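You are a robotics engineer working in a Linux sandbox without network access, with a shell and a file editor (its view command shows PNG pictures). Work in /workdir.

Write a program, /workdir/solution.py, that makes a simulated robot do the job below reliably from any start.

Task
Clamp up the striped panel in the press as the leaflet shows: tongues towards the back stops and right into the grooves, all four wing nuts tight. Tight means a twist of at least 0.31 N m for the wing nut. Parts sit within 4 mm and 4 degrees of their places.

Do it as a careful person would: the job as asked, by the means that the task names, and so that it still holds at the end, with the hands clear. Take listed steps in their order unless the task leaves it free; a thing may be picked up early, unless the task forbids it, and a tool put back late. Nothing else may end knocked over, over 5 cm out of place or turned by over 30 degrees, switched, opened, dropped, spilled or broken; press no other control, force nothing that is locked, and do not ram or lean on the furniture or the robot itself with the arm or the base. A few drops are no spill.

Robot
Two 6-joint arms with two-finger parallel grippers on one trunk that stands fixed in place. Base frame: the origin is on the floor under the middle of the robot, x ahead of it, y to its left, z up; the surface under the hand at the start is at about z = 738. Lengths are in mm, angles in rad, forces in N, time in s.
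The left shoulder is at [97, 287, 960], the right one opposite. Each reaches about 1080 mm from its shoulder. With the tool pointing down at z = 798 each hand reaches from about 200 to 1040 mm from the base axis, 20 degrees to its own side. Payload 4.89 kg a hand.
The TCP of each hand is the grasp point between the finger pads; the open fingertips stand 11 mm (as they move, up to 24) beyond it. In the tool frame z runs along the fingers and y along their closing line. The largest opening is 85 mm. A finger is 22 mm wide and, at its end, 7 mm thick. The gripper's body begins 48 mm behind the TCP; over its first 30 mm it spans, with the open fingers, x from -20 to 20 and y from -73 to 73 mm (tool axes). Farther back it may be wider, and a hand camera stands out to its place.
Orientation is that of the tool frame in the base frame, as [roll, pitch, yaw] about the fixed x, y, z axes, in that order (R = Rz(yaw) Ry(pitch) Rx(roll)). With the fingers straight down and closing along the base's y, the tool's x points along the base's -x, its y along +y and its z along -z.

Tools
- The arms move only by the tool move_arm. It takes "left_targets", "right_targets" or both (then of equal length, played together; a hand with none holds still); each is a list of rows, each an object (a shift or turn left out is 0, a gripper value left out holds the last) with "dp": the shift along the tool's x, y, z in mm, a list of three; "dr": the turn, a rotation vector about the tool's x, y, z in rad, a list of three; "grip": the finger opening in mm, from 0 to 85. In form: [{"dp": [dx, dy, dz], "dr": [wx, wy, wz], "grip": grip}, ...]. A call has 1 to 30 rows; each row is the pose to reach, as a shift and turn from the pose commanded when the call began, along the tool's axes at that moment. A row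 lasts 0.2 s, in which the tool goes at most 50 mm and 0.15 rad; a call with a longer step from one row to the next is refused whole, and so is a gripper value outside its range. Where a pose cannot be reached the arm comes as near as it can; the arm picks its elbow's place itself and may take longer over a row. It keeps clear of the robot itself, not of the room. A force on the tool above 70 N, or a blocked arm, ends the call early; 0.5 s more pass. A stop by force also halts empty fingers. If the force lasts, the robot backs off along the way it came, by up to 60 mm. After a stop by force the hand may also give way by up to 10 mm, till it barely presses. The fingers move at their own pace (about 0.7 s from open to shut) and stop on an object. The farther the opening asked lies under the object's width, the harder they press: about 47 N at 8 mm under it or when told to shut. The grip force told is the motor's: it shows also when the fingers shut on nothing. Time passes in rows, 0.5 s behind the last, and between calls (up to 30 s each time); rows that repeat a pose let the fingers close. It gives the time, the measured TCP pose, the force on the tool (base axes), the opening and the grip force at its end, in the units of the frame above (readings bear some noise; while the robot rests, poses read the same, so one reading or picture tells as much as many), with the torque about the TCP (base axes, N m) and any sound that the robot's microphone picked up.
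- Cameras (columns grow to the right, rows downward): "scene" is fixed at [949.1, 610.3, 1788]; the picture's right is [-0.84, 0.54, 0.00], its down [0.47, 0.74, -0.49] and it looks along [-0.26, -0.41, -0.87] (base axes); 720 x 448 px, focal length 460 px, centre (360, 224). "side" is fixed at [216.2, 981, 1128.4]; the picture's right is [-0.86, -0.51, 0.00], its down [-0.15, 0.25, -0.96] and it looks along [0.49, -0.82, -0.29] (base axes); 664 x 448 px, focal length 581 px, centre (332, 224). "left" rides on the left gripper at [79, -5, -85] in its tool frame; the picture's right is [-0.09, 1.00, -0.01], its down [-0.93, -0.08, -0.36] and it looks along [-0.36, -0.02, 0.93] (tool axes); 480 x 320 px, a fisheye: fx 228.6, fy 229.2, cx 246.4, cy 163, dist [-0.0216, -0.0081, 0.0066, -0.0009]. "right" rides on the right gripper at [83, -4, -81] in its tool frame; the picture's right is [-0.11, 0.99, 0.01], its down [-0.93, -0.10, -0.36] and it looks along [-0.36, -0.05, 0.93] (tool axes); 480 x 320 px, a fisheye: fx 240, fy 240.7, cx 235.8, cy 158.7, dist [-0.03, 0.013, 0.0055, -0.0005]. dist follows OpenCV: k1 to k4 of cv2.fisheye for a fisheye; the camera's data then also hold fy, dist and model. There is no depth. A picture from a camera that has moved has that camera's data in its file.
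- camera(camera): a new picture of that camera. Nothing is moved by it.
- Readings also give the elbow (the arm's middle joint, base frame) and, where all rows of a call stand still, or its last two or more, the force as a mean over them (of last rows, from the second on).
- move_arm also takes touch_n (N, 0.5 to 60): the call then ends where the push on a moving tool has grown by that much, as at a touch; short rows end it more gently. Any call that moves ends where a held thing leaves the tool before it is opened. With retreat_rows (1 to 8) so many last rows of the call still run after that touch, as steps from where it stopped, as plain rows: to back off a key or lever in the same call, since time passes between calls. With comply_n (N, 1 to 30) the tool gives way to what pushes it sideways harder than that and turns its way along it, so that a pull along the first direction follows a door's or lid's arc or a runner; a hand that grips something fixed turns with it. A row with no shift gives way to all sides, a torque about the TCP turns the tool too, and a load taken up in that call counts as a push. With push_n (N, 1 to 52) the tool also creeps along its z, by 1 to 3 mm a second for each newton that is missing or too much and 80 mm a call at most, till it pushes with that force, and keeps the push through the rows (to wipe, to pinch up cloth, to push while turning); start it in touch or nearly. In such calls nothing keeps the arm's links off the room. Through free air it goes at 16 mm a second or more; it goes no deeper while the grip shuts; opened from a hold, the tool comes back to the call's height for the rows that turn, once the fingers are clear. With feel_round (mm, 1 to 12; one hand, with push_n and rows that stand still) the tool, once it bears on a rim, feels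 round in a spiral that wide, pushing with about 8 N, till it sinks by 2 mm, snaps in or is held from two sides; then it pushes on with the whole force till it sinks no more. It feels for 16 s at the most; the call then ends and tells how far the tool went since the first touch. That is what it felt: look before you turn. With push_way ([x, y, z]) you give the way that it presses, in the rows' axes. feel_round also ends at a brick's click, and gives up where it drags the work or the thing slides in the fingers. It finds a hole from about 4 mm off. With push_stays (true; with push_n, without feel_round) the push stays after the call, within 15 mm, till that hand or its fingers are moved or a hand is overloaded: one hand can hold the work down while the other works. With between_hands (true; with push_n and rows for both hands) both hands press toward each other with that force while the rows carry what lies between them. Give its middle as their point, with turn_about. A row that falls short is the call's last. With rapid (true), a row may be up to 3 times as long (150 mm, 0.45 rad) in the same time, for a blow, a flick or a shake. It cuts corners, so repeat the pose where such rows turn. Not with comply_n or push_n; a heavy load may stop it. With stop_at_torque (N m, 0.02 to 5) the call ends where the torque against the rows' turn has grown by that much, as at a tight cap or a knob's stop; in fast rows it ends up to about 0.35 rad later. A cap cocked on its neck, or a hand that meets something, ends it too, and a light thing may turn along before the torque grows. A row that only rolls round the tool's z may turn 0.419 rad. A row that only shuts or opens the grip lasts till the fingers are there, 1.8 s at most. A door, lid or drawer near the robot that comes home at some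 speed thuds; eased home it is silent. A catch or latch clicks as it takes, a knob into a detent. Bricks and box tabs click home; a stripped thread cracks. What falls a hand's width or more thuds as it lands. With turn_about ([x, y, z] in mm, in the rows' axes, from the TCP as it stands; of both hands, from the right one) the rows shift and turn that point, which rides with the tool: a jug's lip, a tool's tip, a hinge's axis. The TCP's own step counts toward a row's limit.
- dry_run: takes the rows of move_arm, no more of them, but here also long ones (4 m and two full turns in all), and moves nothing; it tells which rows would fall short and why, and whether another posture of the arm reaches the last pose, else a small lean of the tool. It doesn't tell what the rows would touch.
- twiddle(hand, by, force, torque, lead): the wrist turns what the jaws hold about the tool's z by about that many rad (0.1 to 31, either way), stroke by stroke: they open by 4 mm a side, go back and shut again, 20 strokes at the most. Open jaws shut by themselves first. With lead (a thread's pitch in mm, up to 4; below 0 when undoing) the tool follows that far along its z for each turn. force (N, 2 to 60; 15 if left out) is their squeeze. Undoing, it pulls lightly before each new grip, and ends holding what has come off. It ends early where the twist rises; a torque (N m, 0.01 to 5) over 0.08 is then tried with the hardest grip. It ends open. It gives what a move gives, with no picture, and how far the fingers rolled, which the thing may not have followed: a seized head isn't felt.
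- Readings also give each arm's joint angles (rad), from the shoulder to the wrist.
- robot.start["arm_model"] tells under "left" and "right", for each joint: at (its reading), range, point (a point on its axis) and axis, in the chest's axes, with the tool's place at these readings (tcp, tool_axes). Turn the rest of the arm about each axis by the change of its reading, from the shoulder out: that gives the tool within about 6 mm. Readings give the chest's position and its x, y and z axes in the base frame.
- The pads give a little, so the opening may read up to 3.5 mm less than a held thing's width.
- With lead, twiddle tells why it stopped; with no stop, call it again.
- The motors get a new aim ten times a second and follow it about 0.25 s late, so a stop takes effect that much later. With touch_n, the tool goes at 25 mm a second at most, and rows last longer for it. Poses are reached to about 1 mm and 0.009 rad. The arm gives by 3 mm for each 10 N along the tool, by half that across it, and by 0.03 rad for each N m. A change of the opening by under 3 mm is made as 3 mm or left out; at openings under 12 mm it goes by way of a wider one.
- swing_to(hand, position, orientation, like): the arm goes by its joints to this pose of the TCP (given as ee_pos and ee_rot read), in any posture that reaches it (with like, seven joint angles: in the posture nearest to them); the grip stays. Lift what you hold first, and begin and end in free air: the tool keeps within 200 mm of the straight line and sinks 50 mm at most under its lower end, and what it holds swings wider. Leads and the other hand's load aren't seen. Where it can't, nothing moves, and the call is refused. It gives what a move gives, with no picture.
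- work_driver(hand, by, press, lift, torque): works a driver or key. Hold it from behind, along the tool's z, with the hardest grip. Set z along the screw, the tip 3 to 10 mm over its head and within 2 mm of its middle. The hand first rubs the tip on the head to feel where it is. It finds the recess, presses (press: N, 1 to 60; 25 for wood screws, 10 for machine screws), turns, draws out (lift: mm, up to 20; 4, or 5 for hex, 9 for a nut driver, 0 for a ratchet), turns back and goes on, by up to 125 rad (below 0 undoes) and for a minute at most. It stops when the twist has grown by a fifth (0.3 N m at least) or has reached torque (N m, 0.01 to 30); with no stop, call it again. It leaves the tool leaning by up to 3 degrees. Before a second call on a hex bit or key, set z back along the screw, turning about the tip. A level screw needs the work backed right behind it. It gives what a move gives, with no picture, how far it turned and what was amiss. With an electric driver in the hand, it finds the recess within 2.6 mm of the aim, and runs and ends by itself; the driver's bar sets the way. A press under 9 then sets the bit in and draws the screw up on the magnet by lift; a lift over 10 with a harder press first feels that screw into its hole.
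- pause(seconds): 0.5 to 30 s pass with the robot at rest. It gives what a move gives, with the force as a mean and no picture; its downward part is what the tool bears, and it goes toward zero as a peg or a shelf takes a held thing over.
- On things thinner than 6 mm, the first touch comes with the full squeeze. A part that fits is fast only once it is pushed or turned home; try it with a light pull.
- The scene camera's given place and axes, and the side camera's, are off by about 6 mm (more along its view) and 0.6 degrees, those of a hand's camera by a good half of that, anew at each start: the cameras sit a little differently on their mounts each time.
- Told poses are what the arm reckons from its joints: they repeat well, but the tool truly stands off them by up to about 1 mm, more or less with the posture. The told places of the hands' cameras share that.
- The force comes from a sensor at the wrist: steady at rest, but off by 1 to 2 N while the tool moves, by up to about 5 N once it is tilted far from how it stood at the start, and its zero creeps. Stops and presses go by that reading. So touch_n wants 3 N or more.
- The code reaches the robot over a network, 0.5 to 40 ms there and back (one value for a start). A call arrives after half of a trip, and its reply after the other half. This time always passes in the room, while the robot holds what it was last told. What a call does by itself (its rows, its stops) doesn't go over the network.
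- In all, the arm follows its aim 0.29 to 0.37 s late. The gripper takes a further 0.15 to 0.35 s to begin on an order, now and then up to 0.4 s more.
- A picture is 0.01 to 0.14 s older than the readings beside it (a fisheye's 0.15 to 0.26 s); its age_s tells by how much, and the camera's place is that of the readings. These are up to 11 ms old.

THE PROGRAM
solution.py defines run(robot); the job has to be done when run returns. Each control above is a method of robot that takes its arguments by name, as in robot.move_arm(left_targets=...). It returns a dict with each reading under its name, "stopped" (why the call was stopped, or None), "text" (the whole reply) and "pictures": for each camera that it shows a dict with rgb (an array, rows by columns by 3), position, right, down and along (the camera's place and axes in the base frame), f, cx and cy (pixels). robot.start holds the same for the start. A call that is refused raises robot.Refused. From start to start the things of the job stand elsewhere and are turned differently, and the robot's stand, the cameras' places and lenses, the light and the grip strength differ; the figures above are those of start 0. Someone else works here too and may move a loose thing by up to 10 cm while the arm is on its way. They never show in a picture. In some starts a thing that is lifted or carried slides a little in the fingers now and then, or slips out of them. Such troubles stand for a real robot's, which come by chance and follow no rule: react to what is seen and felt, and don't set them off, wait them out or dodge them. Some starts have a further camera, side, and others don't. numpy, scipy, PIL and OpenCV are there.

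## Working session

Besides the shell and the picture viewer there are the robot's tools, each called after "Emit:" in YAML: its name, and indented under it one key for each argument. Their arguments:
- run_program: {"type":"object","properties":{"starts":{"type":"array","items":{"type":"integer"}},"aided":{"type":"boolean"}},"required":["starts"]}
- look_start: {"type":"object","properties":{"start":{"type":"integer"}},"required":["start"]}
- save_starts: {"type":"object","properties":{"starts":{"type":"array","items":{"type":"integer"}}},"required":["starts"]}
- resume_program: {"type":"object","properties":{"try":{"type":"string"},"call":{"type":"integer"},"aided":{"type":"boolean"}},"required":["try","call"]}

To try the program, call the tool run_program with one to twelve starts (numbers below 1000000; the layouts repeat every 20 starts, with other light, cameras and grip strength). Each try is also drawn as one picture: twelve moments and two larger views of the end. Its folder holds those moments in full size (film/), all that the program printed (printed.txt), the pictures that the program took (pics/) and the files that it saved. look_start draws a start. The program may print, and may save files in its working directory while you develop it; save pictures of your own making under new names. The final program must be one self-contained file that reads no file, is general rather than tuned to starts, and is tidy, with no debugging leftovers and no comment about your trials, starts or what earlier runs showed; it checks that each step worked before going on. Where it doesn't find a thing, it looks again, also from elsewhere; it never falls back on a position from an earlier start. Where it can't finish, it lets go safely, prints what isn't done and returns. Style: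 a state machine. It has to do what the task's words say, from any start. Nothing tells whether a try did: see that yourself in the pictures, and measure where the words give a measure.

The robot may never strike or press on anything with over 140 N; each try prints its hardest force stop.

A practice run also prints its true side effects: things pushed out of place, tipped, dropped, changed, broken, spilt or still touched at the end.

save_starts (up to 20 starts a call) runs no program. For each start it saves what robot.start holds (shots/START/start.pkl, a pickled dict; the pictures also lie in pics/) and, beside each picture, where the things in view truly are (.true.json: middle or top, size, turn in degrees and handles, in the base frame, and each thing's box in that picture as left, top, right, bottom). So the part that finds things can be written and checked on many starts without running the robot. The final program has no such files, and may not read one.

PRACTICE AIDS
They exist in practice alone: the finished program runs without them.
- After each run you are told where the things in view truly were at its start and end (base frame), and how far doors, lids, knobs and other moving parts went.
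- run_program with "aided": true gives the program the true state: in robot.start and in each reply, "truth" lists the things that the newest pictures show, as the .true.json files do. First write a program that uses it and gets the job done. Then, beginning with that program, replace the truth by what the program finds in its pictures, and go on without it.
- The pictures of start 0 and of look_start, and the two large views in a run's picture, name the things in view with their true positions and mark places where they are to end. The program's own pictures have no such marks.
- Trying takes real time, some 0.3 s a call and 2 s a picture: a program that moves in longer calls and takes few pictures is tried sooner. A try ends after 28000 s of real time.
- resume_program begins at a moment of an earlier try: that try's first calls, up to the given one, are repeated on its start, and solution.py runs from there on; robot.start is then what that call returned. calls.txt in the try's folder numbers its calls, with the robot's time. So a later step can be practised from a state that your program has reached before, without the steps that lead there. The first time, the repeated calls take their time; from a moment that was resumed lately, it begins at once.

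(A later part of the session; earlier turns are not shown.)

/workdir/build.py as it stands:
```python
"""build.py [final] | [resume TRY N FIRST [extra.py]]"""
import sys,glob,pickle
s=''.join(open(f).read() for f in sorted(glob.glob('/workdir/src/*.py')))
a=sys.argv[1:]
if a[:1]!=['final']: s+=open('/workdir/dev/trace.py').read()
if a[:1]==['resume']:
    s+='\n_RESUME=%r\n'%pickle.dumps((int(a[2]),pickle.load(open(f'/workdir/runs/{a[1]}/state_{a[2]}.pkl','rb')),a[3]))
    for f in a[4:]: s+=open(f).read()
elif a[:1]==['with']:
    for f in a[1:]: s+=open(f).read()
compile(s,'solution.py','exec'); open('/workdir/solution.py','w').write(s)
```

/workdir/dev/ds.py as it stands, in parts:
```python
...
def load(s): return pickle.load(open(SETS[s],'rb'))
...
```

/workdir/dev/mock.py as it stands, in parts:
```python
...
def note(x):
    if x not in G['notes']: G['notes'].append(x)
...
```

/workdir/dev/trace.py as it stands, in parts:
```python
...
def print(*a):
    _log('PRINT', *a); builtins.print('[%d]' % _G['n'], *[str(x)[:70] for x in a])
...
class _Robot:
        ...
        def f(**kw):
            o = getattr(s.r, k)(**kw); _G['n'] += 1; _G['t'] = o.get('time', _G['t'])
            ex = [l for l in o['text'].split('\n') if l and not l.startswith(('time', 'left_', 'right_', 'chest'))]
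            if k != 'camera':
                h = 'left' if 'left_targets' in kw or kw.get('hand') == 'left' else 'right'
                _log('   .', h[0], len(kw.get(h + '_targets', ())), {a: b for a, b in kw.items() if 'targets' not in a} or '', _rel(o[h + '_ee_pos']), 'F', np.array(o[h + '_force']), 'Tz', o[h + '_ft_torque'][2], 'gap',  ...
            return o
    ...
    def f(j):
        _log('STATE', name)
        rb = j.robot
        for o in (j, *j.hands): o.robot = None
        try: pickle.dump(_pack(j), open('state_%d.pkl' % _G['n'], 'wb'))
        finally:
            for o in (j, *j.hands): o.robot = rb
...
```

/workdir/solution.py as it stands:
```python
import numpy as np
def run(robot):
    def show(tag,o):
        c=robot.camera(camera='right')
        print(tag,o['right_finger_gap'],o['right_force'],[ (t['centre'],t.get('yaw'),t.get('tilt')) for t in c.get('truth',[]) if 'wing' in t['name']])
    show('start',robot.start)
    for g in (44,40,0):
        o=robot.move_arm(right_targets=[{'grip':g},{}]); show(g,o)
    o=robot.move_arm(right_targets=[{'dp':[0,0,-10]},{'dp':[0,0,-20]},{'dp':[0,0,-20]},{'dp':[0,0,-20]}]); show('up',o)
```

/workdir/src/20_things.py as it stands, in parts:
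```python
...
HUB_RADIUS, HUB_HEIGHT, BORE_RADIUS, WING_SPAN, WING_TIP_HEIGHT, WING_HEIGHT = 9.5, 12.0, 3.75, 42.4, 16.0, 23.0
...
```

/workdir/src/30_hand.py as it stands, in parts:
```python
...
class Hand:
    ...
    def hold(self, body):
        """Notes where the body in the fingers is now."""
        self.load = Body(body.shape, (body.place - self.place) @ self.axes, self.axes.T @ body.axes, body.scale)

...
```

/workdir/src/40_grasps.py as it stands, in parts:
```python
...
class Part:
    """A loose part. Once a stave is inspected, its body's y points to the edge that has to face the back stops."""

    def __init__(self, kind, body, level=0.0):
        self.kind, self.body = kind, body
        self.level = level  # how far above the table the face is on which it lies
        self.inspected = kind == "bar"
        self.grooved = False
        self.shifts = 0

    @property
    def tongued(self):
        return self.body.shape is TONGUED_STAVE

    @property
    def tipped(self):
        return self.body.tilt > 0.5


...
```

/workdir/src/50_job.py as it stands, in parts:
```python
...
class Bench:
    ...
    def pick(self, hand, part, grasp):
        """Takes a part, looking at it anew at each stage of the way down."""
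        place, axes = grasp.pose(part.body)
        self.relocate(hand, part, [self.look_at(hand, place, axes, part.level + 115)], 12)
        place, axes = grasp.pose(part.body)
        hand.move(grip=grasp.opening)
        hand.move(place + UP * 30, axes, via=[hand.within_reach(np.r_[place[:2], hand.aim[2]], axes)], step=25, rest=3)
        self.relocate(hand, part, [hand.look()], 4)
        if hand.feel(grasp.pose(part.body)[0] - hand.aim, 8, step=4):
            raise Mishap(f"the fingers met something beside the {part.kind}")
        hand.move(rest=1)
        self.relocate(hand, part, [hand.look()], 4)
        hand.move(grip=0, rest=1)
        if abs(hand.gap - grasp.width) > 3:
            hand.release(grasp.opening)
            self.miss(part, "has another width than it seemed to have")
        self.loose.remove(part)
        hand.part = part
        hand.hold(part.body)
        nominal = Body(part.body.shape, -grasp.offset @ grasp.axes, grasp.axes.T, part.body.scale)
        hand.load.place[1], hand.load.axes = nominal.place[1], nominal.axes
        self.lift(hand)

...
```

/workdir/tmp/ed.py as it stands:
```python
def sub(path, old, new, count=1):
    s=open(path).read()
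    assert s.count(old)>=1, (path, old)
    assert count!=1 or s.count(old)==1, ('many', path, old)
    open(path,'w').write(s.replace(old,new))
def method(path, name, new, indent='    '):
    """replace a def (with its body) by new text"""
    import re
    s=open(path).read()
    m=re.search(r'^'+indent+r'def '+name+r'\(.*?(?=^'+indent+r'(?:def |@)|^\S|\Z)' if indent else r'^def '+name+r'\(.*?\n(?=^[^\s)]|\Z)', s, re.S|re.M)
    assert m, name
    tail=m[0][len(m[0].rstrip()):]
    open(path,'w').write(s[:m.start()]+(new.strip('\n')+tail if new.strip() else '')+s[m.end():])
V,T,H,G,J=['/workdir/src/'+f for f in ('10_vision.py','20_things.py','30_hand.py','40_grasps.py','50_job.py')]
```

```bash
cd /workdir/tmp && python3 - <<'E'
from ed import *
sub(G,'''    @property
    def tipped(self):
        return self.body.tilt > 0.5
''','''    @property
    def tipped(self):
        return self.body.tilt > 0.5

    def fits(self, gap, width):
        """Whether the fingers hold this part at this gap; a fallen nut may roll between them to a narrower hold."""
        return (HUB_HEIGHT if self.tipped or self.level else width - 3) <= gap <= width + 3
''')
sub(J,'''        if abs(hand.gap - grasp.width) > 3:
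''','''        if not part.fits(hand.gap, grasp.width):
''')
E
cd /workdir && python3 build.py && python3 - <<'E'
import glob,json,numpy as np
for r in ['036_start123','036_start130','036_start131','037_start133','037_start135','037_start139']:
    calls=[l.split() for l in open(f'/workdir/runs/{r}/calls.txt')]
    cams=[int(c[0]) for c in calls if c[3]=='camera']
    fs=sorted(glob.glob(f'/workdir/runs/{r}/pics/*.json'),key=lambda f:int(f.split('/')[-1].split('_')[0]))[4:]
    P=[np.array(json.load(open(f))['position']) for f in fs]
    for i in range(len(P)-2):
        if 835<P[i][2]<860 and 995<P[i+1][2]<1015 and P[i+2][2]>1100:
            t=[float(calls[k-1][1]) for k in range(cams[i],cams[i+1]+1)]
            print(r,cams[i],P[i].round(),np.diff(t).round(1))
E
```

```text
036_start123 434 [ 641. -558.  845.] [1.7 1.3 1.9 1.4 1.  5.7 0. ]
036_start130 415 [ 649. -493.  848.] [1.5 1.3 1.7 1.5 1.3 5.5 0.1]
036_start131 314 [ 777. -346.  844.] [1.7 1.2 1.6 3.1 6.8 0. ]
037_start133 332 [ 842. -336.  840.] [2.  1.2 3.7 3.1 1.5 5.1 6.5 0.1]
037_start135 431 [ 705. -451.  849.] [1.7 1.2 1.2 1.4 1.  6.5 0. ]
037_start135 560 [ 778. -325.  849.] [1.6 1.2 1.4 3.  3.8 0. ]
037_start139 501 [ 733. -500.  844.] [1.6 1.2 2.  1.4 1.2 4.9 0. ]
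```

Emit:
run_program:
  starts: [135]
  aided: true

```text
start 135: the program ran to its end; ended at 1520 s after 822 calls; force stops 0; side effects: none; picture: runs/039_start135/film.png
truly, at the start (base frame, mm): grooved pine stave middle [810.0, 441.0, 748.0], turned 169.0 degrees; walnut stave middle [668.0, 203.0, 748.0], turned -177.0 degrees; middle pine stave middle [745.0, 266.0, 748.0], turned 0.0 degrees; walnut stave middle [844.0, 326.0, 748.0], turned 0.0 degrees; tongued pine stave middle [732.0, 546.0, 748.0], turned -22.0 degrees; red clamp bar middle [637.0, -164.0, 749.0], turned 5.0 degrees; red clamp bar middle [643.0, -232.0, 749.0], turned 2.0 degrees; wing nut middle [553.0, -319.0, 750.0], turned 25.0 degrees; wing nut middle [745.0, -303.0, 750.0], turned -62.0 degrees; wing nut middle [702.0, -367.0, 750.0], turned -87.0 degrees; wing nut middle [859.0, -339.0, 750.0], turned -9.0 degrees
truly, at the end (base frame, mm): grooved pine stave middle [785.0, -5.0, 787.0], turned -94.0 degrees; walnut stave middle [754.0, -2.0, 787.0], turned -94.0 degrees; middle pine stave middle [720.0, 0.0, 787.0], turned -94.0 degrees; walnut stave middle [686.0, 3.0, 787.0], turned -94.0 degrees; tongued pine stave middle [652.0, 6.0, 787.0], turned -94.0 degrees; red clamp bar middle [705.0, -84.0, 809.0], turned -4.0 degrees; red clamp bar middle [719.0, 86.0, 809.0], turned -4.0 degrees; wing nut middle [839.0, 77.0, 833.0], turned 119.0 degrees; wing nut middle [598.0, 95.0, 833.0], turned 168.0 degrees; wing nut middle [826.0, -94.0, 833.0], turned -55.0 degrees; wing nut middle [585.0, -75.0, 833.0], turned 60.0 degrees
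[822] The panel is clamped up.
```

```bash
cd /workdir && grep -n "def fits" -A3 src/40_grasps.py && grep STATE runs/039_start135/trace.txt | tail -8 && cat > tmp/x11.py <<'E'

def again(j):
    for h in j.hands:
        h.note(j.robot.start); h.aim, h.aim_axes = h.place, h.axes
    j.loose = []
    for s, yaw in zip(j.screws, (137, 4, -21)): s.yaw = np.radians(yaw)
    return j.find_bearings
E
N=$(grep "STATE start_nut" runs/039_start135/trace.txt | tail -1 | awk '{print $1}'); echo $N; python3 build.py resume 039_start135 $N again tmp/x11.py
```

```text
23:    def fits(self, gap, width):
24-        """Whether the fingers hold this part at this gap; a fallen nut may roll between them to a narrower hold."""
25-        return (HUB_HEIGHT if self.tipped or self.level else width - 3) <= gap <= width + 3
26-
 385  704.8 STATE run_down
 429  778.0 STATE start_nut
 450  819.1 STATE run_down
 494  890.8 STATE start_nut
 515  935.8 STATE run_down
 562 1011.9 STATE tighten
 691 1269.5 STATE tighten
 821 1514.9 STATE withdraw
494
```

Emit:
resume_program:
  try: "037_start135"
  call: 566

```text
start 135: the program ran to its end; ended at 1890 s after 446 calls; force stops 0; side effects: none; picture: runs/040_start135/film.png
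truly, at the start (base frame, mm): grooved pine stave middle [810.0, 441.0, 748.0], turned 169.0 degrees; walnut stave middle [668.0, 203.0, 748.0], turned -177.0 degrees; middle pine stave middle [745.0, 266.0, 748.0], turned 0.0 degrees; walnut stave middle [844.0, 326.0, 748.0], turned 0.0 degrees; tongued pine stave middle [732.0, 546.0, 748.0], turned -22.0 degrees; red clamp bar middle [637.0, -164.0, 749.0], turned 5.0 degrees; red clamp bar middle [643.0, -232.0, 749.0], turned 2.0 degrees; wing nut middle [553.0, -319.0, 750.0], turned 25.0 degrees; wing nut middle [745.0, -303.0, 750.0], turned -62.0 degrees; wing nut middle [702.0, -367.0, 750.0], turned -87.0 degrees; wing nut middle [859.0, -339.0, 750.0], turned -9.0 degrees
truly, at the end (base frame, mm): grooved pine stave middle [785.0, -5.0, 787.0], turned -94.0 degrees; walnut stave middle [754.0, -2.0, 787.0], turned -94.0 degrees; middle pine stave middle [720.0, 0.0, 787.0], turned -94.0 degrees; walnut stave middle [686.0, 2.0, 787.0], turned -94.0 degrees; tongued pine stave middle [652.0, 6.0, 787.0], turned -94.0 degrees; red clamp bar middle [706.0, -85.0, 809.0], turned -4.0 degrees; red clamp bar middle [719.0, 86.0, 809.0], turned -4.0 degrees; wing nut middle [839.0, 77.0, 833.0], turned 101.0 degrees; wing nut middle [598.0, 95.0, 833.0], turned 174.0 degrees; wing nut middle [826.0, -94.0, 833.0], turned -39.0 degrees; wing nut middle [585.0, -75.0, 833.0], turned 107.0 degrees
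[533] Trouble: the nut slipped out of the fingers.
[940] The panel is clamped up.
```

```bash
cd /workdir && awk '$1>=512 && $1<=585' runs/040_start135/trace.txt | cut -c1-190 | grep -v "gap 85" | head -70
```

```text
 515 1072.1 survey nut [ 155.82 -308.45   10.07] 162.9
 515 1072.1 STATE sort_nuts
 522 1093.3    identify_nut [ 157.53 -307.99   10.53] 164.2 tilt 90 share 0.81
 522 1093.3 best_grasp nut right [-4.84 13.69 19.81] [ 0.3  -0.85 -0.43] play 14.0 room 4.0
 525 1098.0    . r 1  [ 161.5  -289.19  115.37] F [-0.9 -1.  -1.8] Tz 0.06 gap 59.3 
 526 1100.0    . r 7  [ 161.07 -287.52   54.97] F [-1.1 -0.3 -1.1] Tz 0.11 gap 59.3 
 528 1102.2    . r 8 {'touch_n': 8} [ 161.63 -286.97   25.17] F [-0.8 -0.9 -1.4] Tz 0.1 gap 59.3 
 529 1103.2    . r 2  [ 161.63 -286.97   24.97] F [-1.  -0.9 -1.2] Tz 0.1 gap 59.3 
 531 1105.5    . r 2  [ 161.51 -286.68   25.47] F [-0.3 -1.2  0.4] Tz 0.06 gap 44.1 
 532 1106.7    . r 3  [ 161.3  -286.6    84.87] F [-0.9 -0.7 -2.9] Tz 0.11 gap 44.1 
 533 1113.3    . r 30  [-285.87   12.83  111.97] F [-2.5 -0.7 -4.9] Tz 0.36 gap 31.9 heard: thud stopped in row 30 (right hand): the held thing left the tool; the commanded pose is now the m
 533 1113.3 PRINT Trouble: the nut slipped out of the fingers.
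 533 1113.3 STATE recover
 534 1114.7    . r 4 {'touch_n': 12} [-285.87   12.83  123.67] F [-1.9 -1.5 -4.4] Tz 0.25 gap 0.0 
 535 1116.7    . r 7 {'touch_n': 25} [-285.87   12.83  155.17] F [-1.9 -2.5 -3.7] Tz 0.29 gap 0.0 
 535 1116.7 STATE find_bearings
 537 1123.3    best_fit [73.63  0.29 38.78] -94.4 sup 1.00 moved [-0.   -0.64  0.  ]
 537 1123.3    best_fit [39.66  0.27 38.78] -94.3 sup 0.89 moved [ 0.   -0.55  0.  ]
 537 1123.3    best_fit [ 5.78  0.26 38.78] -94.3 sup 0.97 moved [-0.   -0.39  0.  ]
 537 1123.3    best_fit [-28.39   0.24  38.78] -94.3 sup 0.93 moved [-0.   -0.49  0.  ]
 537 1123.3    best_fit [-62.5    0.23  38.78] -94.3 sup 1.00 moved [-0.   -0.53  0.  ]
 537 1123.3 check_panel [[-0.8, 0.7], [0.2, 0.6], [-0.5, 0.5], [0.5, 0.6], [-0.5, 0.6]]
 539 1130.9    . l 12  [ 48.48 252.86 351.97] F [ 0.8 -0.7  0.6] Tz 0.0 gap 84.7 
 541 1133.3    . l 9  [ 51.22 484.25 352.67] F [ 0.4 -1.4 -0.6] Tz 0.05 gap 84.7 
 543 1135.7    . l 9  [-208.12  464.28  351.77] F [1.2 0.4 0.8] Tz -0.01 gap 84.7 
 545 1138.4    . l 10  [-226.53  182.25  352.57] F [ 1.5 -0.1  0. ] Tz 0.0 gap 84.7 
 547 1140.4    . l 7  [-268.48  460.16  352.47] F [ 0.9 -0.9  0.6] Tz -0.01 gap 84.7 
 555 1151.0 survey nut [-339.22 -101.68   10.07] -17.6
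 555 1151.0 STATE sort_nuts
 561 1171.7    identify_nut [-339.76 -102.72   10.53] -17.6 tilt 90 share 0.83
 561 1171.7 best_grasp nut right [ 4.84 13.69 19.81] [-0.3  -0.85 -0.43] play 14.0 room 4.0
 564 1179.5    . r 1  [-343.84 -122.09  114.87] F [-0.1  1.8  1.3] Tz -0.04 gap 59.3 
 565 1181.5    . r 7  [-344.71 -123.76   54.87] F [-1.   0.6  1.8] Tz -0.08 gap 59.3 
 567 1183.8    . r 8 {'touch_n': 8} [-345.56 -124.53   25.17] F [-0.6  1.8  1.3] Tz -0.06 gap 59.3 
 568 1184.8    . r 2  [-345.46 -124.52   24.97] F [-0.5  2.   1.1] Tz -0.06 gap 59.3 
 570 1187.2    . r 2  [-344.41 -125.04   31.97] F [ 0.1 -1.9 21. ] Tz 0.01 gap 31.2 
 571 1188.4    . r 3  [-345.26 -124.51   84.97] F [0.2 1.3 0.2] Tz -0.02 gap 31.2 
 572 1191.9    . r 14  [-285.42   20.08   50.47] F [-2.5 -1.6 -3.8] Tz 0.36 gap 31.2 
 573 1195.2    . r 19 {'touch_n': 5} [-285.15   20.51   27.37] F [-2.1 -1.3 -3.4] Tz 0.29 gap 31.2 stopped in row 14 (right hand): the force on the tool changed by as much as was asked; the 
 573 1195.2 lower 6.63
 574 1196.5    . r 1  [-285.15   20.51   27.37] F [-2.4 -1.4 -3.7] Tz 0.35 gap 51.3 
 575 1197.7    . r 2  [-285.33   20.19   87.27] F [-1.9 -1.2 -5. ] Tz 0.28 gap 51.3 
 576 1202.8    . r 21  [-194.83 -497.51  351.67] F [-0.8  0.8 -0.3] Tz 0.02 gap 51.3 
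 577 1207.4    . l 20  [-284.56   -1.61  115.37] F [ 0.5 -0.4  0.5] Tz 0.0 gap 84.7 
 579 1211.4    . l 17  [-231.53  -30.15  130.57] F [ 0.5 -0.1  0.4] Tz -0.02 gap 84.7 
 581 1215.5    . l 17  [-284.77   -1.53  115.47] F [-0.1 -0.5  0.4] Tz -0.01 gap 84.7 
 582 1215.5    identify_nut [-292.48    5.04    0.  ] 36.0 tilt 0 share 0.72
 582 1215.5 STATE start_nut
 582 1215.5 best_grasp nut left [ 0.    0.   26.03] [ 0.  0. -1.] play 12.0 room 4.0
 583 1221.2    . l 25  [-292.29    5.02  115.67] F [ 0.5 -0.8  0.8] Tz -0.02 gap 84.7 
 584 1221.2    best_fit [-293.43    4.63    0.  ] 35.7 sup 0.98 moved [-0.93  0.28  0.  ]
 585 1222.8    . l 1  [-292.29    5.02  115.67] F [ 0.5 -0.6  0.7] Tz -0.02 gap 32.3 
```

```bash
cd /workdir && python3 build.py final && cp -r src bak/src_041 && cp solution.py bak/solution_041.py && diff bak/solution_036.py solution.py; grep -c "pickle\|_log\|open(" solution.py; python3 dev/mock.py 0 2
```

```text
904a905,908
>     def fits(self, gap, width):
>         """Whether the fingers hold this part at this gap; a fallen nut may roll between them to a narrower hold."""
>         return (HUB_HEIGHT if self.tipped or self.level else width - 3) <= gap <= width + 3
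> 
1243c1247
<         if abs(hand.gap - grasp.width) > 3:
---
>         if not part.fits(hand.gap, grasp.width):
0
```

Emit:
run_program:
  starts: [145,146,147,148,149,150,151,152,153,154]

```text
start 145: the program ran to its end; ended at 1570 s after 828 calls; force stops 0; side effects: none; picture: runs/041_start145/film.png
truly, at the start (base frame, mm): grooved pine stave middle [821.0, 457.0, 746.0], turned -30.0 degrees; walnut stave middle [589.0, -157.0, 746.0], turned 158.0 degrees; middle pine stave middle [848.0, 218.0, 746.0], turned -2.0 degrees; walnut stave middle [854.0, 351.0, 746.0], turned -13.0 degrees; tongued pine stave middle [773.0, 285.0, 746.0], turned -3.0 degrees; red clamp bar middle [873.0, 132.0, 747.0], turned -16.0 degrees; red clamp bar middle [815.0, -331.0, 747.0], turned -91.0 degrees; wing nut middle [496.0, -319.0, 747.0], turned -143.0 degrees; wing nut middle [654.0, -286.0, 747.0], turned 25.0 degrees; wing nut middle [528.0, -353.0, 747.0], turned 160.0 degrees; wing nut middle [639.0, -403.0, 747.0], turned -7.0 degrees
truly, at the end (base frame, mm): grooved pine stave middle [831.0, -56.0, 784.0], turned -103.0 degrees; walnut stave middle [801.0, -50.0, 784.0], turned -103.0 degrees; middle pine stave middle [768.0, -42.0, 784.0], turned -103.0 degrees; walnut stave middle [735.0, -35.0, 784.0], turned -103.0 degrees; tongued pine stave middle [703.0, -27.0, 784.0], turned -103.0 degrees; red clamp bar middle [779.0, 41.0, 805.0], turned -13.0 degrees; red clamp bar middle [741.0, -123.0, 805.0], turned -13.0 degrees; wing nut middle [663.0, 67.0, 829.0], turned 71.0 degrees; wing nut middle [894.0, 15.0, 829.0], turned 67.0 degrees; wing nut middle [857.0, -149.0, 829.0], turned -141.0 degrees; wing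 nut middle [626.0, -96.0, 829.0], turned 34.0 degrees
The panel is clamped up.

start 146: the program ran to its end; ended at 1706 s after 905 calls; force stops 0; side effects: none; picture: runs/041_start146/film.png
truly, at the start (base frame, mm): grooved pine stave middle [647.0, 395.0, 749.0], turned 19.0 degrees; walnut stave middle [785.0, 128.0, 749.0], turned 8.0 degrees; middle pine stave middle [752.0, 288.0, 749.0], turned -169.0 degrees; walnut stave middle [689.0, 211.0, 749.0], turned -162.0 degrees; tongued pine stave middle [540.0, 467.0, 749.0], turned -154.0 degrees; red clamp bar middle [834.0, -238.0, 750.0], turned -163.0 degrees; red clamp bar middle [874.0, -290.0, 750.0], turned 20.0 degrees; wing nut middle [767.0, -399.0, 750.0], turned -130.0 degrees; wing nut middle [951.0, -321.0, 750.0], turned -169.0 degrees; wing nut middle [621.0, -538.0, 750.0], turned 124.0 degrees; wing nut middle [1052.0, -429.0, 750.0], turned -115.0 degrees
truly, at the end (base frame, mm): grooved pine stave middle [833.0, -33.0, 783.0], turned -81.0 degrees; walnut stave middle [747.0, -47.0, 783.0], turned -81.0 degrees; middle pine stave middle [776.0, -42.0, 783.0], turned -81.0 degrees; walnut stave middle [806.0, -37.0, 783.0], turned -81.0 degrees; tongued pine stave middle [717.0, -51.0, 783.0], turned -81.0 degrees; red clamp bar middle [781.0, -117.0, 802.0], turned -171.0 degrees; red clamp bar middle [757.0, 31.0, 802.0], turned 9.0 degrees; wing nut middle [862.0, 48.0, 823.0], turned -90.0 degrees; wing nut middle [653.0, 14.0, 823.0], turned -32.0 degrees; wing nut middle [886.0, -100.0, 823.0], turned 145.0 degrees; wing nut middle [677.0, -134.0, 823.0], turned -16.0 degrees
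Trouble: the nut slipped out of the fingers.
Trouble: the nut slipped out of the fingers.
The panel is clamped up.

start 147: the program ran to its end; ended at 1744 s after 897 calls; force stops 0; side effects: none; picture: runs/041_start147/film.png
truly, at the start (base frame, mm): grooved pine stave middle [673.0, 400.0, 754.0], turned -165.0 degrees; walnut stave middle [643.0, 167.0, 754.0], turned 2.0 degrees; middle pine stave middle [765.0, 236.0, 754.0], turned -179.0 degrees; walnut stave middle [664.0, 505.0, 754.0], turned -165.0 degrees; tongued pine stave middle [670.0, 305.0, 754.0], turned 18.0 degrees; red clamp bar middle [665.0, -187.0, 755.0], turned -10.0 degrees; red clamp bar middle [745.0, -279.0, 755.0], turned -20.0 degrees; wing nut middle [579.0, -396.0, 755.0], turned -129.0 degrees; wing nut middle [897.0, -376.0, 755.0], turned 48.0 degrees; wing nut middle [671.0, -514.0, 755.0], turned -157.0 degrees; wing nut middle [662.0, -379.0, 755.0], turned 60.0 degrees
truly, at the end (base frame, mm): grooved pine stave middle [761.0, -10.0, 792.0], turned -85.0 degrees; walnut stave middle [730.0, -12.0, 792.0], turned -85.0 degrees; middle pine stave middle [697.0, -15.0, 792.0], turned -85.0 degrees; walnut stave middle [663.0, -18.0, 792.0], turned -85.0 degrees; tongued pine stave middle [630.0, -20.0, 792.0], turned -85.0 degrees; red clamp bar middle [682.0, 68.0, 814.0], turned 5.0 degrees; red clamp bar middle [695.0, -99.0, 814.0], turned 5.0 degrees; wing nut middle [800.0, 78.0, 837.0], turned 48.0 degrees; wing nut middle [578.0, -109.0, 837.0], turned 165.0 degrees; wing nut middle [814.0, -90.0, 837.0], turned 45.0 degrees; wing nut middle [564.0, 58.0, 837.0], turned -135.0 degrees
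The panel is clamped up.

start 148: the program ran to its end; ended at 1748 s after 944 calls; force stops 0; side effects: none; picture: runs/041_start148/film.png
truly, at the start (base frame, mm): grooved pine stave middle [774.0, 573.0, 756.0], turned -144.0 degrees; walnut stave middle [783.0, 375.0, 756.0], turned 173.0 degrees; middle pine stave middle [768.0, 289.0, 756.0], turned -19.0 degrees; walnut stave middle [699.0, 448.0, 756.0], turned 4.0 degrees; tongued pine stave middle [710.0, -483.0, 756.0], turned 14.0 degrees; red clamp bar middle [455.0, -104.0, 757.0], turned 175.0 degrees; red clamp bar middle [771.0, 224.0, 757.0], turned -14.0 degrees; wing nut middle [625.0, -211.0, 757.0], turned -98.0 degrees; wing nut middle [767.0, -233.0, 757.0], turned -169.0 degrees; wing nut middle [501.0, -336.0, 757.0], turned 169.0 degrees; wing nut middle [632.0, -370.0, 757.0], turned -39.0 degrees
truly, at the end (base frame, mm): grooved pine stave middle [799.0, 35.0, 791.0], turned -93.0 degrees; walnut stave middle [771.0, 36.0, 791.0], turned -93.0 degrees; middle pine stave middle [740.0, 38.0, 791.0], turned -93.0 degrees; walnut stave middle [709.0, 39.0, 791.0], turned -93.0 degrees; tongued pine stave middle [679.0, 42.0, 791.0], turned -93.0 degrees; red clamp bar middle [728.0, -39.0, 811.0], turned 177.0 degrees; red clamp bar middle [737.0, 115.0, 811.0], turned -3.0 degrees; wing nut middle [845.0, 109.0, 832.0], turned 171.0 degrees; wing nut middle [837.0, -44.0, 832.0], turned -179.0 degrees; wing nut middle [629.0, 121.0, 832.0], turned -147.0 degrees; wing nut middle [621.0, -33.0, 832.0], turned -132.0 degrees
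Trouble: the nut is not where it was seen.
The panel is clamped up.

start 149: the program ran to its end; ended at 1671 s after 868 calls; force stops 0; side effects: none; picture: runs/041_start149/film.png
truly, at the start (base frame, mm): grooved pine stave middle [803.0, 467.0, 742.0], turned 147.0 degrees; walnut stave middle [628.0, 420.0, 742.0], turned -176.0 degrees; middle pine stave middle [582.0, -295.0, 742.0], turned -6.0 degrees; walnut stave middle [674.0, 302.0, 742.0], turned -3.0 degrees; tongued pine stave middle [603.0, 226.0, 742.0], turned 4.0 degrees; red clamp bar middle [531.0, -208.0, 743.0], turned 8.0 degrees; red clamp bar middle [628.0, 141.0, 743.0], turned 177.0 degrees; wing nut middle [669.0, -395.0, 743.0], turned 23.0 degrees; wing nut middle [896.0, -292.0, 743.0], turned 9.0 degrees; wing nut middle [495.0, -475.0, 743.0], turned -38.0 degrees; wing nut middle [522.0, -435.0, 743.0], turned 177.0 degrees
truly, at the end (base frame, mm): grooved pine stave middle [732.0, -48.0, 778.0], turned -94.0 degrees; walnut stave middle [638.0, -42.0, 777.0], turned -94.0 degrees; middle pine stave middle [670.0, -44.0, 778.0], turned -94.0 degrees; walnut stave middle [702.0, -46.0, 778.0], turned -94.0 degrees; tongued pine stave middle [606.0, -39.0, 777.0], turned -94.0 degrees; red clamp bar middle [656.0, -124.0, 798.0], turned -4.0 degrees; red clamp bar middle [667.0, 36.0, 798.0], turned 176.0 degrees; wing nut middle [555.0, 44.0, 820.0], turned -111.0 degrees; wing nut middle [544.0, -116.0, 821.0], turned -18.0 degrees; wing nut middle [770.0, -132.0, 821.0], turned -30.0 degrees; wing nut middle [781.0, 28.0, 821.0], turned -171.0 degrees
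Trouble: the nut is not where it was seen.
The panel is clamped up.

start 150: the program ran to its end; ended at 1843 s after 961 calls; force stops 0; side effects: none; picture: runs/041_start150/film.png
truly, at the start (base frame, mm): grooved pine stave middle [846.0, 383.0, 751.0], turned 164.0 degrees; walnut stave middle [699.0, 187.0, 751.0], turned -15.0 degrees; middle pine stave middle [785.0, 246.0, 751.0], turned -9.0 degrees; walnut stave middle [887.0, 492.0, 751.0], turned -22.0 degrees; tongued pine stave middle [802.0, 327.0, 751.0], turned -20.0 degrees; red clamp bar middle [632.0, -161.0, 752.0], turned -8.0 degrees; red clamp bar middle [683.0, -252.0, 752.0], turned -1.0 degrees; wing nut middle [658.0, -341.0, 752.0], turned -113.0 degrees; wing nut middle [735.0, -364.0, 752.0], turned -130.0 degrees; wing nut middle [548.0, -496.0, 752.0], turned -144.0 degrees; wing nut middle [772.0, -472.0, 752.0], turned 28.0 degrees
truly, at the end (base frame, mm): grooved pine stave middle [806.0, -43.0, 788.0], turned -99.0 degrees; walnut stave middle [776.0, -39.0, 788.0], turned -99.0 degrees; middle pine stave middle [744.0, -34.0, 788.0], turned -99.0 degrees; walnut stave middle [711.0, -29.0, 788.0], turned -99.0 degrees; tongued pine stave middle [679.0, -24.0, 788.0], turned -99.0 degrees; red clamp bar middle [724.0, -114.0, 809.0], turned -8.0 degrees; red clamp bar middle [747.0, 49.0, 809.0], turned -8.0 degrees; wing nut middle [863.0, 32.0, 833.0], turned 100.0 degrees; wing nut middle [633.0, 66.0, 832.0], turned 33.0 degrees; wing nut middle [839.0, -131.0, 833.0], turned 145.0 degrees; wing nut middle [609.0, -97.0, 832.0], turned 177.0 degrees
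The panel is clamped up.

start 151: the program ran to its end; ended at 1771 s after 935 calls; force stops 0; side effects: none; picture: runs/041_start151/film.png
truly, at the start (base frame, mm): grooved pine stave middle [658.0, 370.0, 745.0], turned 179.0 degrees; walnut stave middle [557.0, 257.0, 745.0], turned -176.0 degrees; middle pine stave middle [628.0, 163.0, 745.0], turned -176.0 degrees; walnut stave middle [708.0, 465.0, 745.0], turned 170.0 degrees; tongued pine stave middle [730.0, 312.0, 745.0], turned -6.0 degrees; red clamp bar middle [532.0, -257.0, 746.0], turned -175.0 degrees; red clamp bar middle [471.0, -429.0, 746.0], turned 71.0 degrees; wing nut middle [738.0, -330.0, 747.0], turned 108.0 degrees; wing nut middle [769.0, -267.0, 747.0], turned 96.0 degrees; wing nut middle [797.0, -371.0, 747.0], turned 18.0 degrees; wing nut middle [711.0, -417.0, 747.0], turned 129.0 degrees
truly, at the end (base frame, mm): grooved pine stave middle [741.0, -29.0, 779.0], turned -90.0 degrees; walnut stave middle [714.0, -29.0, 779.0], turned -90.0 degrees; middle pine stave middle [684.0, -30.0, 779.0], turned -90.0 degrees; walnut stave middle [654.0, -30.0, 779.0], turned -90.0 degrees; tongued pine stave middle [624.0, -30.0, 779.0], turned -90.0 degrees; red clamp bar middle [678.0, -105.0, 799.0], turned -180.0 degrees; red clamp bar middle [675.0, 45.0, 799.0], turned 1.0 degrees; wing nut middle [570.0, 45.0, 819.0], turned 2.0 degrees; wing nut middle [782.0, 46.0, 820.0], turned 50.0 degrees; wing nut middle [571.0, -105.0, 819.0], turned -24.0 degrees; wing nut middle [783.0, -104.0, 820.0], turned 44.0 degrees
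The panel is clamped up.

start 152: the program ran to its end; ended at 1689 s after 895 calls; force stops 0; side effects: none; picture: runs/041_start152/film.png
truly, at the start (base frame, mm): grooved pine stave middle [565.0, 374.0, 758.0], turned -166.0 degrees; walnut stave middle [606.0, 525.0, 758.0], turned -5.0 degrees; middle pine stave middle [693.0, 297.0, 758.0], turned 5.0 degrees; walnut stave middle [550.0, -130.0, 758.0], turned 174.0 degrees; tongued pine stave middle [696.0, -58.0, 758.0], turned -172.0 degrees; red clamp bar middle [673.0, 458.0, 759.0], turned 179.0 degrees; red clamp bar middle [555.0, 631.0, 759.0], turned -173.0 degrees; wing nut middle [508.0, -231.0, 760.0], turned -41.0 degrees; wing nut middle [584.0, -218.0, 760.0], turned 21.0 degrees; wing nut middle [562.0, -310.0, 760.0], turned -109.0 degrees; wing nut middle [626.0, -292.0, 760.0], turned 9.0 degrees
truly, at the end (base frame, mm): grooved pine stave middle [723.0, 104.0, 795.0], turned -89.0 degrees; walnut stave middle [627.0, 102.0, 795.0], turned -89.0 degrees; middle pine stave middle [660.0, 102.0, 795.0], turned -89.0 degrees; walnut stave middle [693.0, 103.0, 795.0], turned -89.0 degrees; tongued pine stave middle [594.0, 101.0, 795.0], turned -89.0 degrees; red clamp bar middle [650.0, 185.0, 817.0], turned -179.0 degrees; red clamp bar middle [653.0, 20.0, 817.0], turned -179.0 degrees; wing nut middle [767.0, 187.0, 840.0], turned -54.0 degrees; wing nut middle [534.0, 182.0, 839.0], turned -123.0 degrees; wing nut middle [770.0, 22.0, 840.0], turned 164.0 degrees; wing nut middle [538.0, 17.0, 839.0], turned -142.0 degrees
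The panel is clamped up.

start 153: the program ran to its end; ended at 1606 s after 847 calls; force stops 0; side effects: none; picture: runs/041_start153/film.png
truly, at the start (base frame, mm): grooved pine stave middle [656.0, 511.0, 743.0], turned 168.0 degrees; walnut stave middle [704.0, 319.0, 743.0], turned -167.0 degrees; middle pine stave middle [712.0, 251.0, 743.0], turned 7.0 degrees; walnut stave middle [717.0, 175.0, 743.0], turned 10.0 degrees; tongued pine stave middle [703.0, 386.0, 743.0], turned -170.0 degrees; red clamp bar middle [695.0, -162.0, 744.0], turned 6.0 degrees; red clamp bar middle [662.0, -294.0, 744.0], turned -151.0 degrees; wing nut middle [829.0, -379.0, 744.0], turned 19.0 degrees; wing nut middle [860.0, -259.0, 744.0], turned -106.0 degrees; wing nut middle [763.0, -438.0, 744.0], turned 17.0 degrees; wing nut middle [790.0, -498.0, 744.0], turned -177.0 degrees
truly, at the end (base frame, mm): grooved pine stave middle [811.0, 5.0, 779.0], turned -81.0 degrees; walnut stave middle [782.0, 1.0, 779.0], turned -81.0 degrees; middle pine stave middle [750.0, -4.0, 779.0], turned -81.0 degrees; walnut stave middle [717.0, -9.0, 779.0], turned -81.0 degrees; tongued pine stave middle [685.0, -14.0, 779.0], turned -81.0 degrees; red clamp bar middle [729.0, 75.0, 800.0], turned 9.0 degrees; red clamp bar middle [755.0, -86.0, 800.0], turned -171.0 degrees; wing nut middle [616.0, 57.0, 823.0], turned 44.0 degrees; wing nut middle [843.0, 93.0, 823.0], turned -47.0 degrees; wing nut middle [868.0, -68.0, 823.0], turned 166.0 degrees; wing nut middle [641.0, -104.0, 823.0], turned -85.0 degrees
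The panel is clamped up.

start 154: the program ran to its end; ended at 1696 s after 890 calls; force stops 0; side effects: none; picture: runs/041_start154/film.png
truly, at the start (base frame, mm): grooved pine stave middle [896.0, 491.0, 751.0], turned 160.0 degrees; walnut stave middle [905.0, 393.0, 751.0], turned 156.0 degrees; middle pine stave middle [894.0, 258.0, 751.0], turned 155.0 degrees; walnut stave middle [792.0, 216.0, 751.0], turned -19.0 degrees; tongued pine stave middle [766.0, 148.0, 751.0], turned 171.0 degrees; red clamp bar middle [578.0, -177.0, 752.0], turned -9.0 degrees; red clamp bar middle [662.0, -257.0, 752.0], turned -18.0 degrees; wing nut middle [406.0, -297.0, 752.0], turned 121.0 degrees; wing nut middle [479.0, -232.0, 752.0], turned 12.0 degrees; wing nut middle [426.0, -413.0, 752.0], turned 76.0 degrees; wing nut middle [486.0, -399.0, 752.0], turned 109.0 degrees
truly, at the end (base frame, mm): grooved pine stave middle [790.0, -32.0, 785.0], turned -101.0 degrees; walnut stave middle [705.0, -15.0, 785.0], turned -101.0 degrees; middle pine stave middle [734.0, -21.0, 785.0], turned -101.0 degrees; walnut stave middle [763.0, -27.0, 785.0], turned -101.0 degrees; tongued pine stave middle [676.0, -9.0, 785.0], turned -101.0 degrees; red clamp bar middle [712.0, -93.0, 804.0], turned 169.0 degrees; red clamp bar middle [742.0, 54.0, 804.0], turned -11.0 degrees; wing nut middle [639.0, 74.0, 824.0], turned 33.0 degrees; wing nut middle [845.0, 33.0, 825.0], turned 131.0 degrees; wing nut middle [610.0, -72.0, 824.0], turned -7.0 degrees; wing nut middle [816.0, -113.0, 825.0], turned 126.0 degrees
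Trouble: the nut is not where it was seen.
The panel is clamped up.
```

```bash
cd /workdir; cmp solution.py runs/041_start145/solution.py && echo same-file; python3 - <<'E'
import numpy as np
# staves G,W,M,W,T (x,y), stave yaw, bars (x,y,yaw), nuts (x,y)
D={145:([831,-56,801,-50,768,-42,735,-35,703,-27],-103,[779,41,-13,741,-123,-13],[663,67,894,15,857,-149,626,-96]),
146:([833,-33,806,-37,776,-42,747,-47,717,-51],-81,[781,-117,-171,757,31,9],[862,48,653,14,886,-100,677,-134]),
147:([761,-10,730,-12,697,-15,663,-18,630,-20],-85,[682,68,5,695,-99,5],[800,78,578,-109,814,-90,564,58]),
148:([799,35,771,36,740,38,709,39,679,42],-93,[728,-39,177,737,115,-3],[845,109,837,-44,629,121,621,-33]),
149:([732,-48,702,-46,670,-44,638,-42,606,-39],-94,[656,-124,-4,667,36,176],[555,44,544,-116,770,-132,781,28]),
150:([806,-43,776,-39,744,-34,711,-29,679,-24],-99,[724,-114,-8,747,49,-8],[863,32,633,66,839,-131,609,-97]),
151:([741,-29,714,-29,684,-30,654,-30,624,-30],-90,[678,-105,-180,675,45,1],[570,45,782,46,571,-105,783,-104]),
152:([723,104,693,103,660,102,627,102,594,101],-89,[650,185,-179,653,20,-179],[767,187,534,182,770,22,538,17]),
153:([811,5,782,1,750,-4,717,-9,685,-14],-81,[729,75,9,755,-86,-171],[616,57,843,93,868,-68,641,-104]),
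154:([790,-32,763,-27,734,-21,705,-15,676,-9],-101,[712,-93,169,742,54,-11],[639,74,845,33,610,-72,816,-113])}
for k,(st,sy,b,n) in D.items():
    z=lambda a:np.array(a[0::2])+1j*np.array(a[1::2])
    N=z(n); c=N.mean(); d=N-c; m=112.4*np.sign(d.real)+80j*np.sign(d.imag); f=(d*m.conj()).sum()/(abs(m)**2).sum(); yaw=np.degrees(np.angle(f))
    es=abs(z(st)-c-f*(85.8-32*(np.arange(5)+.5)+.4j)); B=z(b[:2]+b[3:5])-c; eb=abs(B-f*80j*np.sign(B.imag))
    ea=max(abs(sy+90-yaw),*[abs((a-yaw+90)%180-90) for a in (b[2],b[5])])
    print(k,'staves %.1f mm, bars %.1f mm, angle %.1f deg'%(es.max(),eb.max(),ea))
E
```

```text
same-file
145 staves 2.6 mm, bars 0.5 mm, angle 0.2 deg
146 staves 1.9 mm, bars 0.6 mm, angle 0.2 deg
147 staves 2.1 mm, bars 1.2 mm, angle 0.3 deg
148 staves 1.9 mm, bars 1.0 mm, angle 0.0 deg
149 staves 1.9 mm, bars 1.2 mm, angle 0.0 deg
150 staves 2.5 mm, bars 1.1 mm, angle 0.6 deg
151 staves 2.4 mm, bars 1.4 mm, angle 0.7 deg
152 staves 1.9 mm, bars 1.2 mm, angle 0.2 deg
153 staves 2.2 mm, bars 0.3 mm, angle 0.1 deg
154 staves 1.7 mm, bars 1.0 mm, angle 0.2 deg
```

View /workdir/runs/041_start146/film.png

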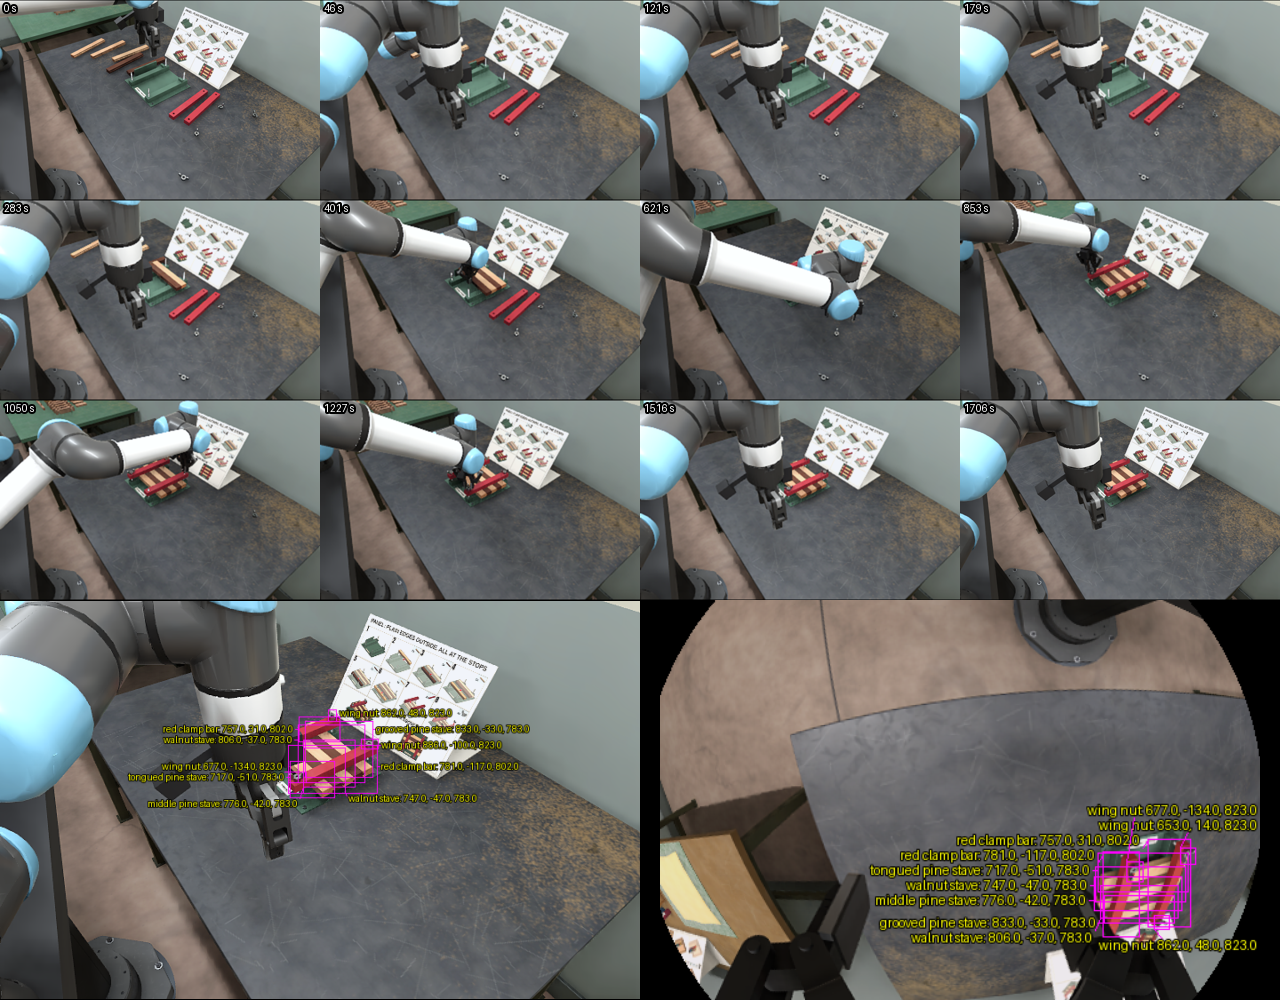

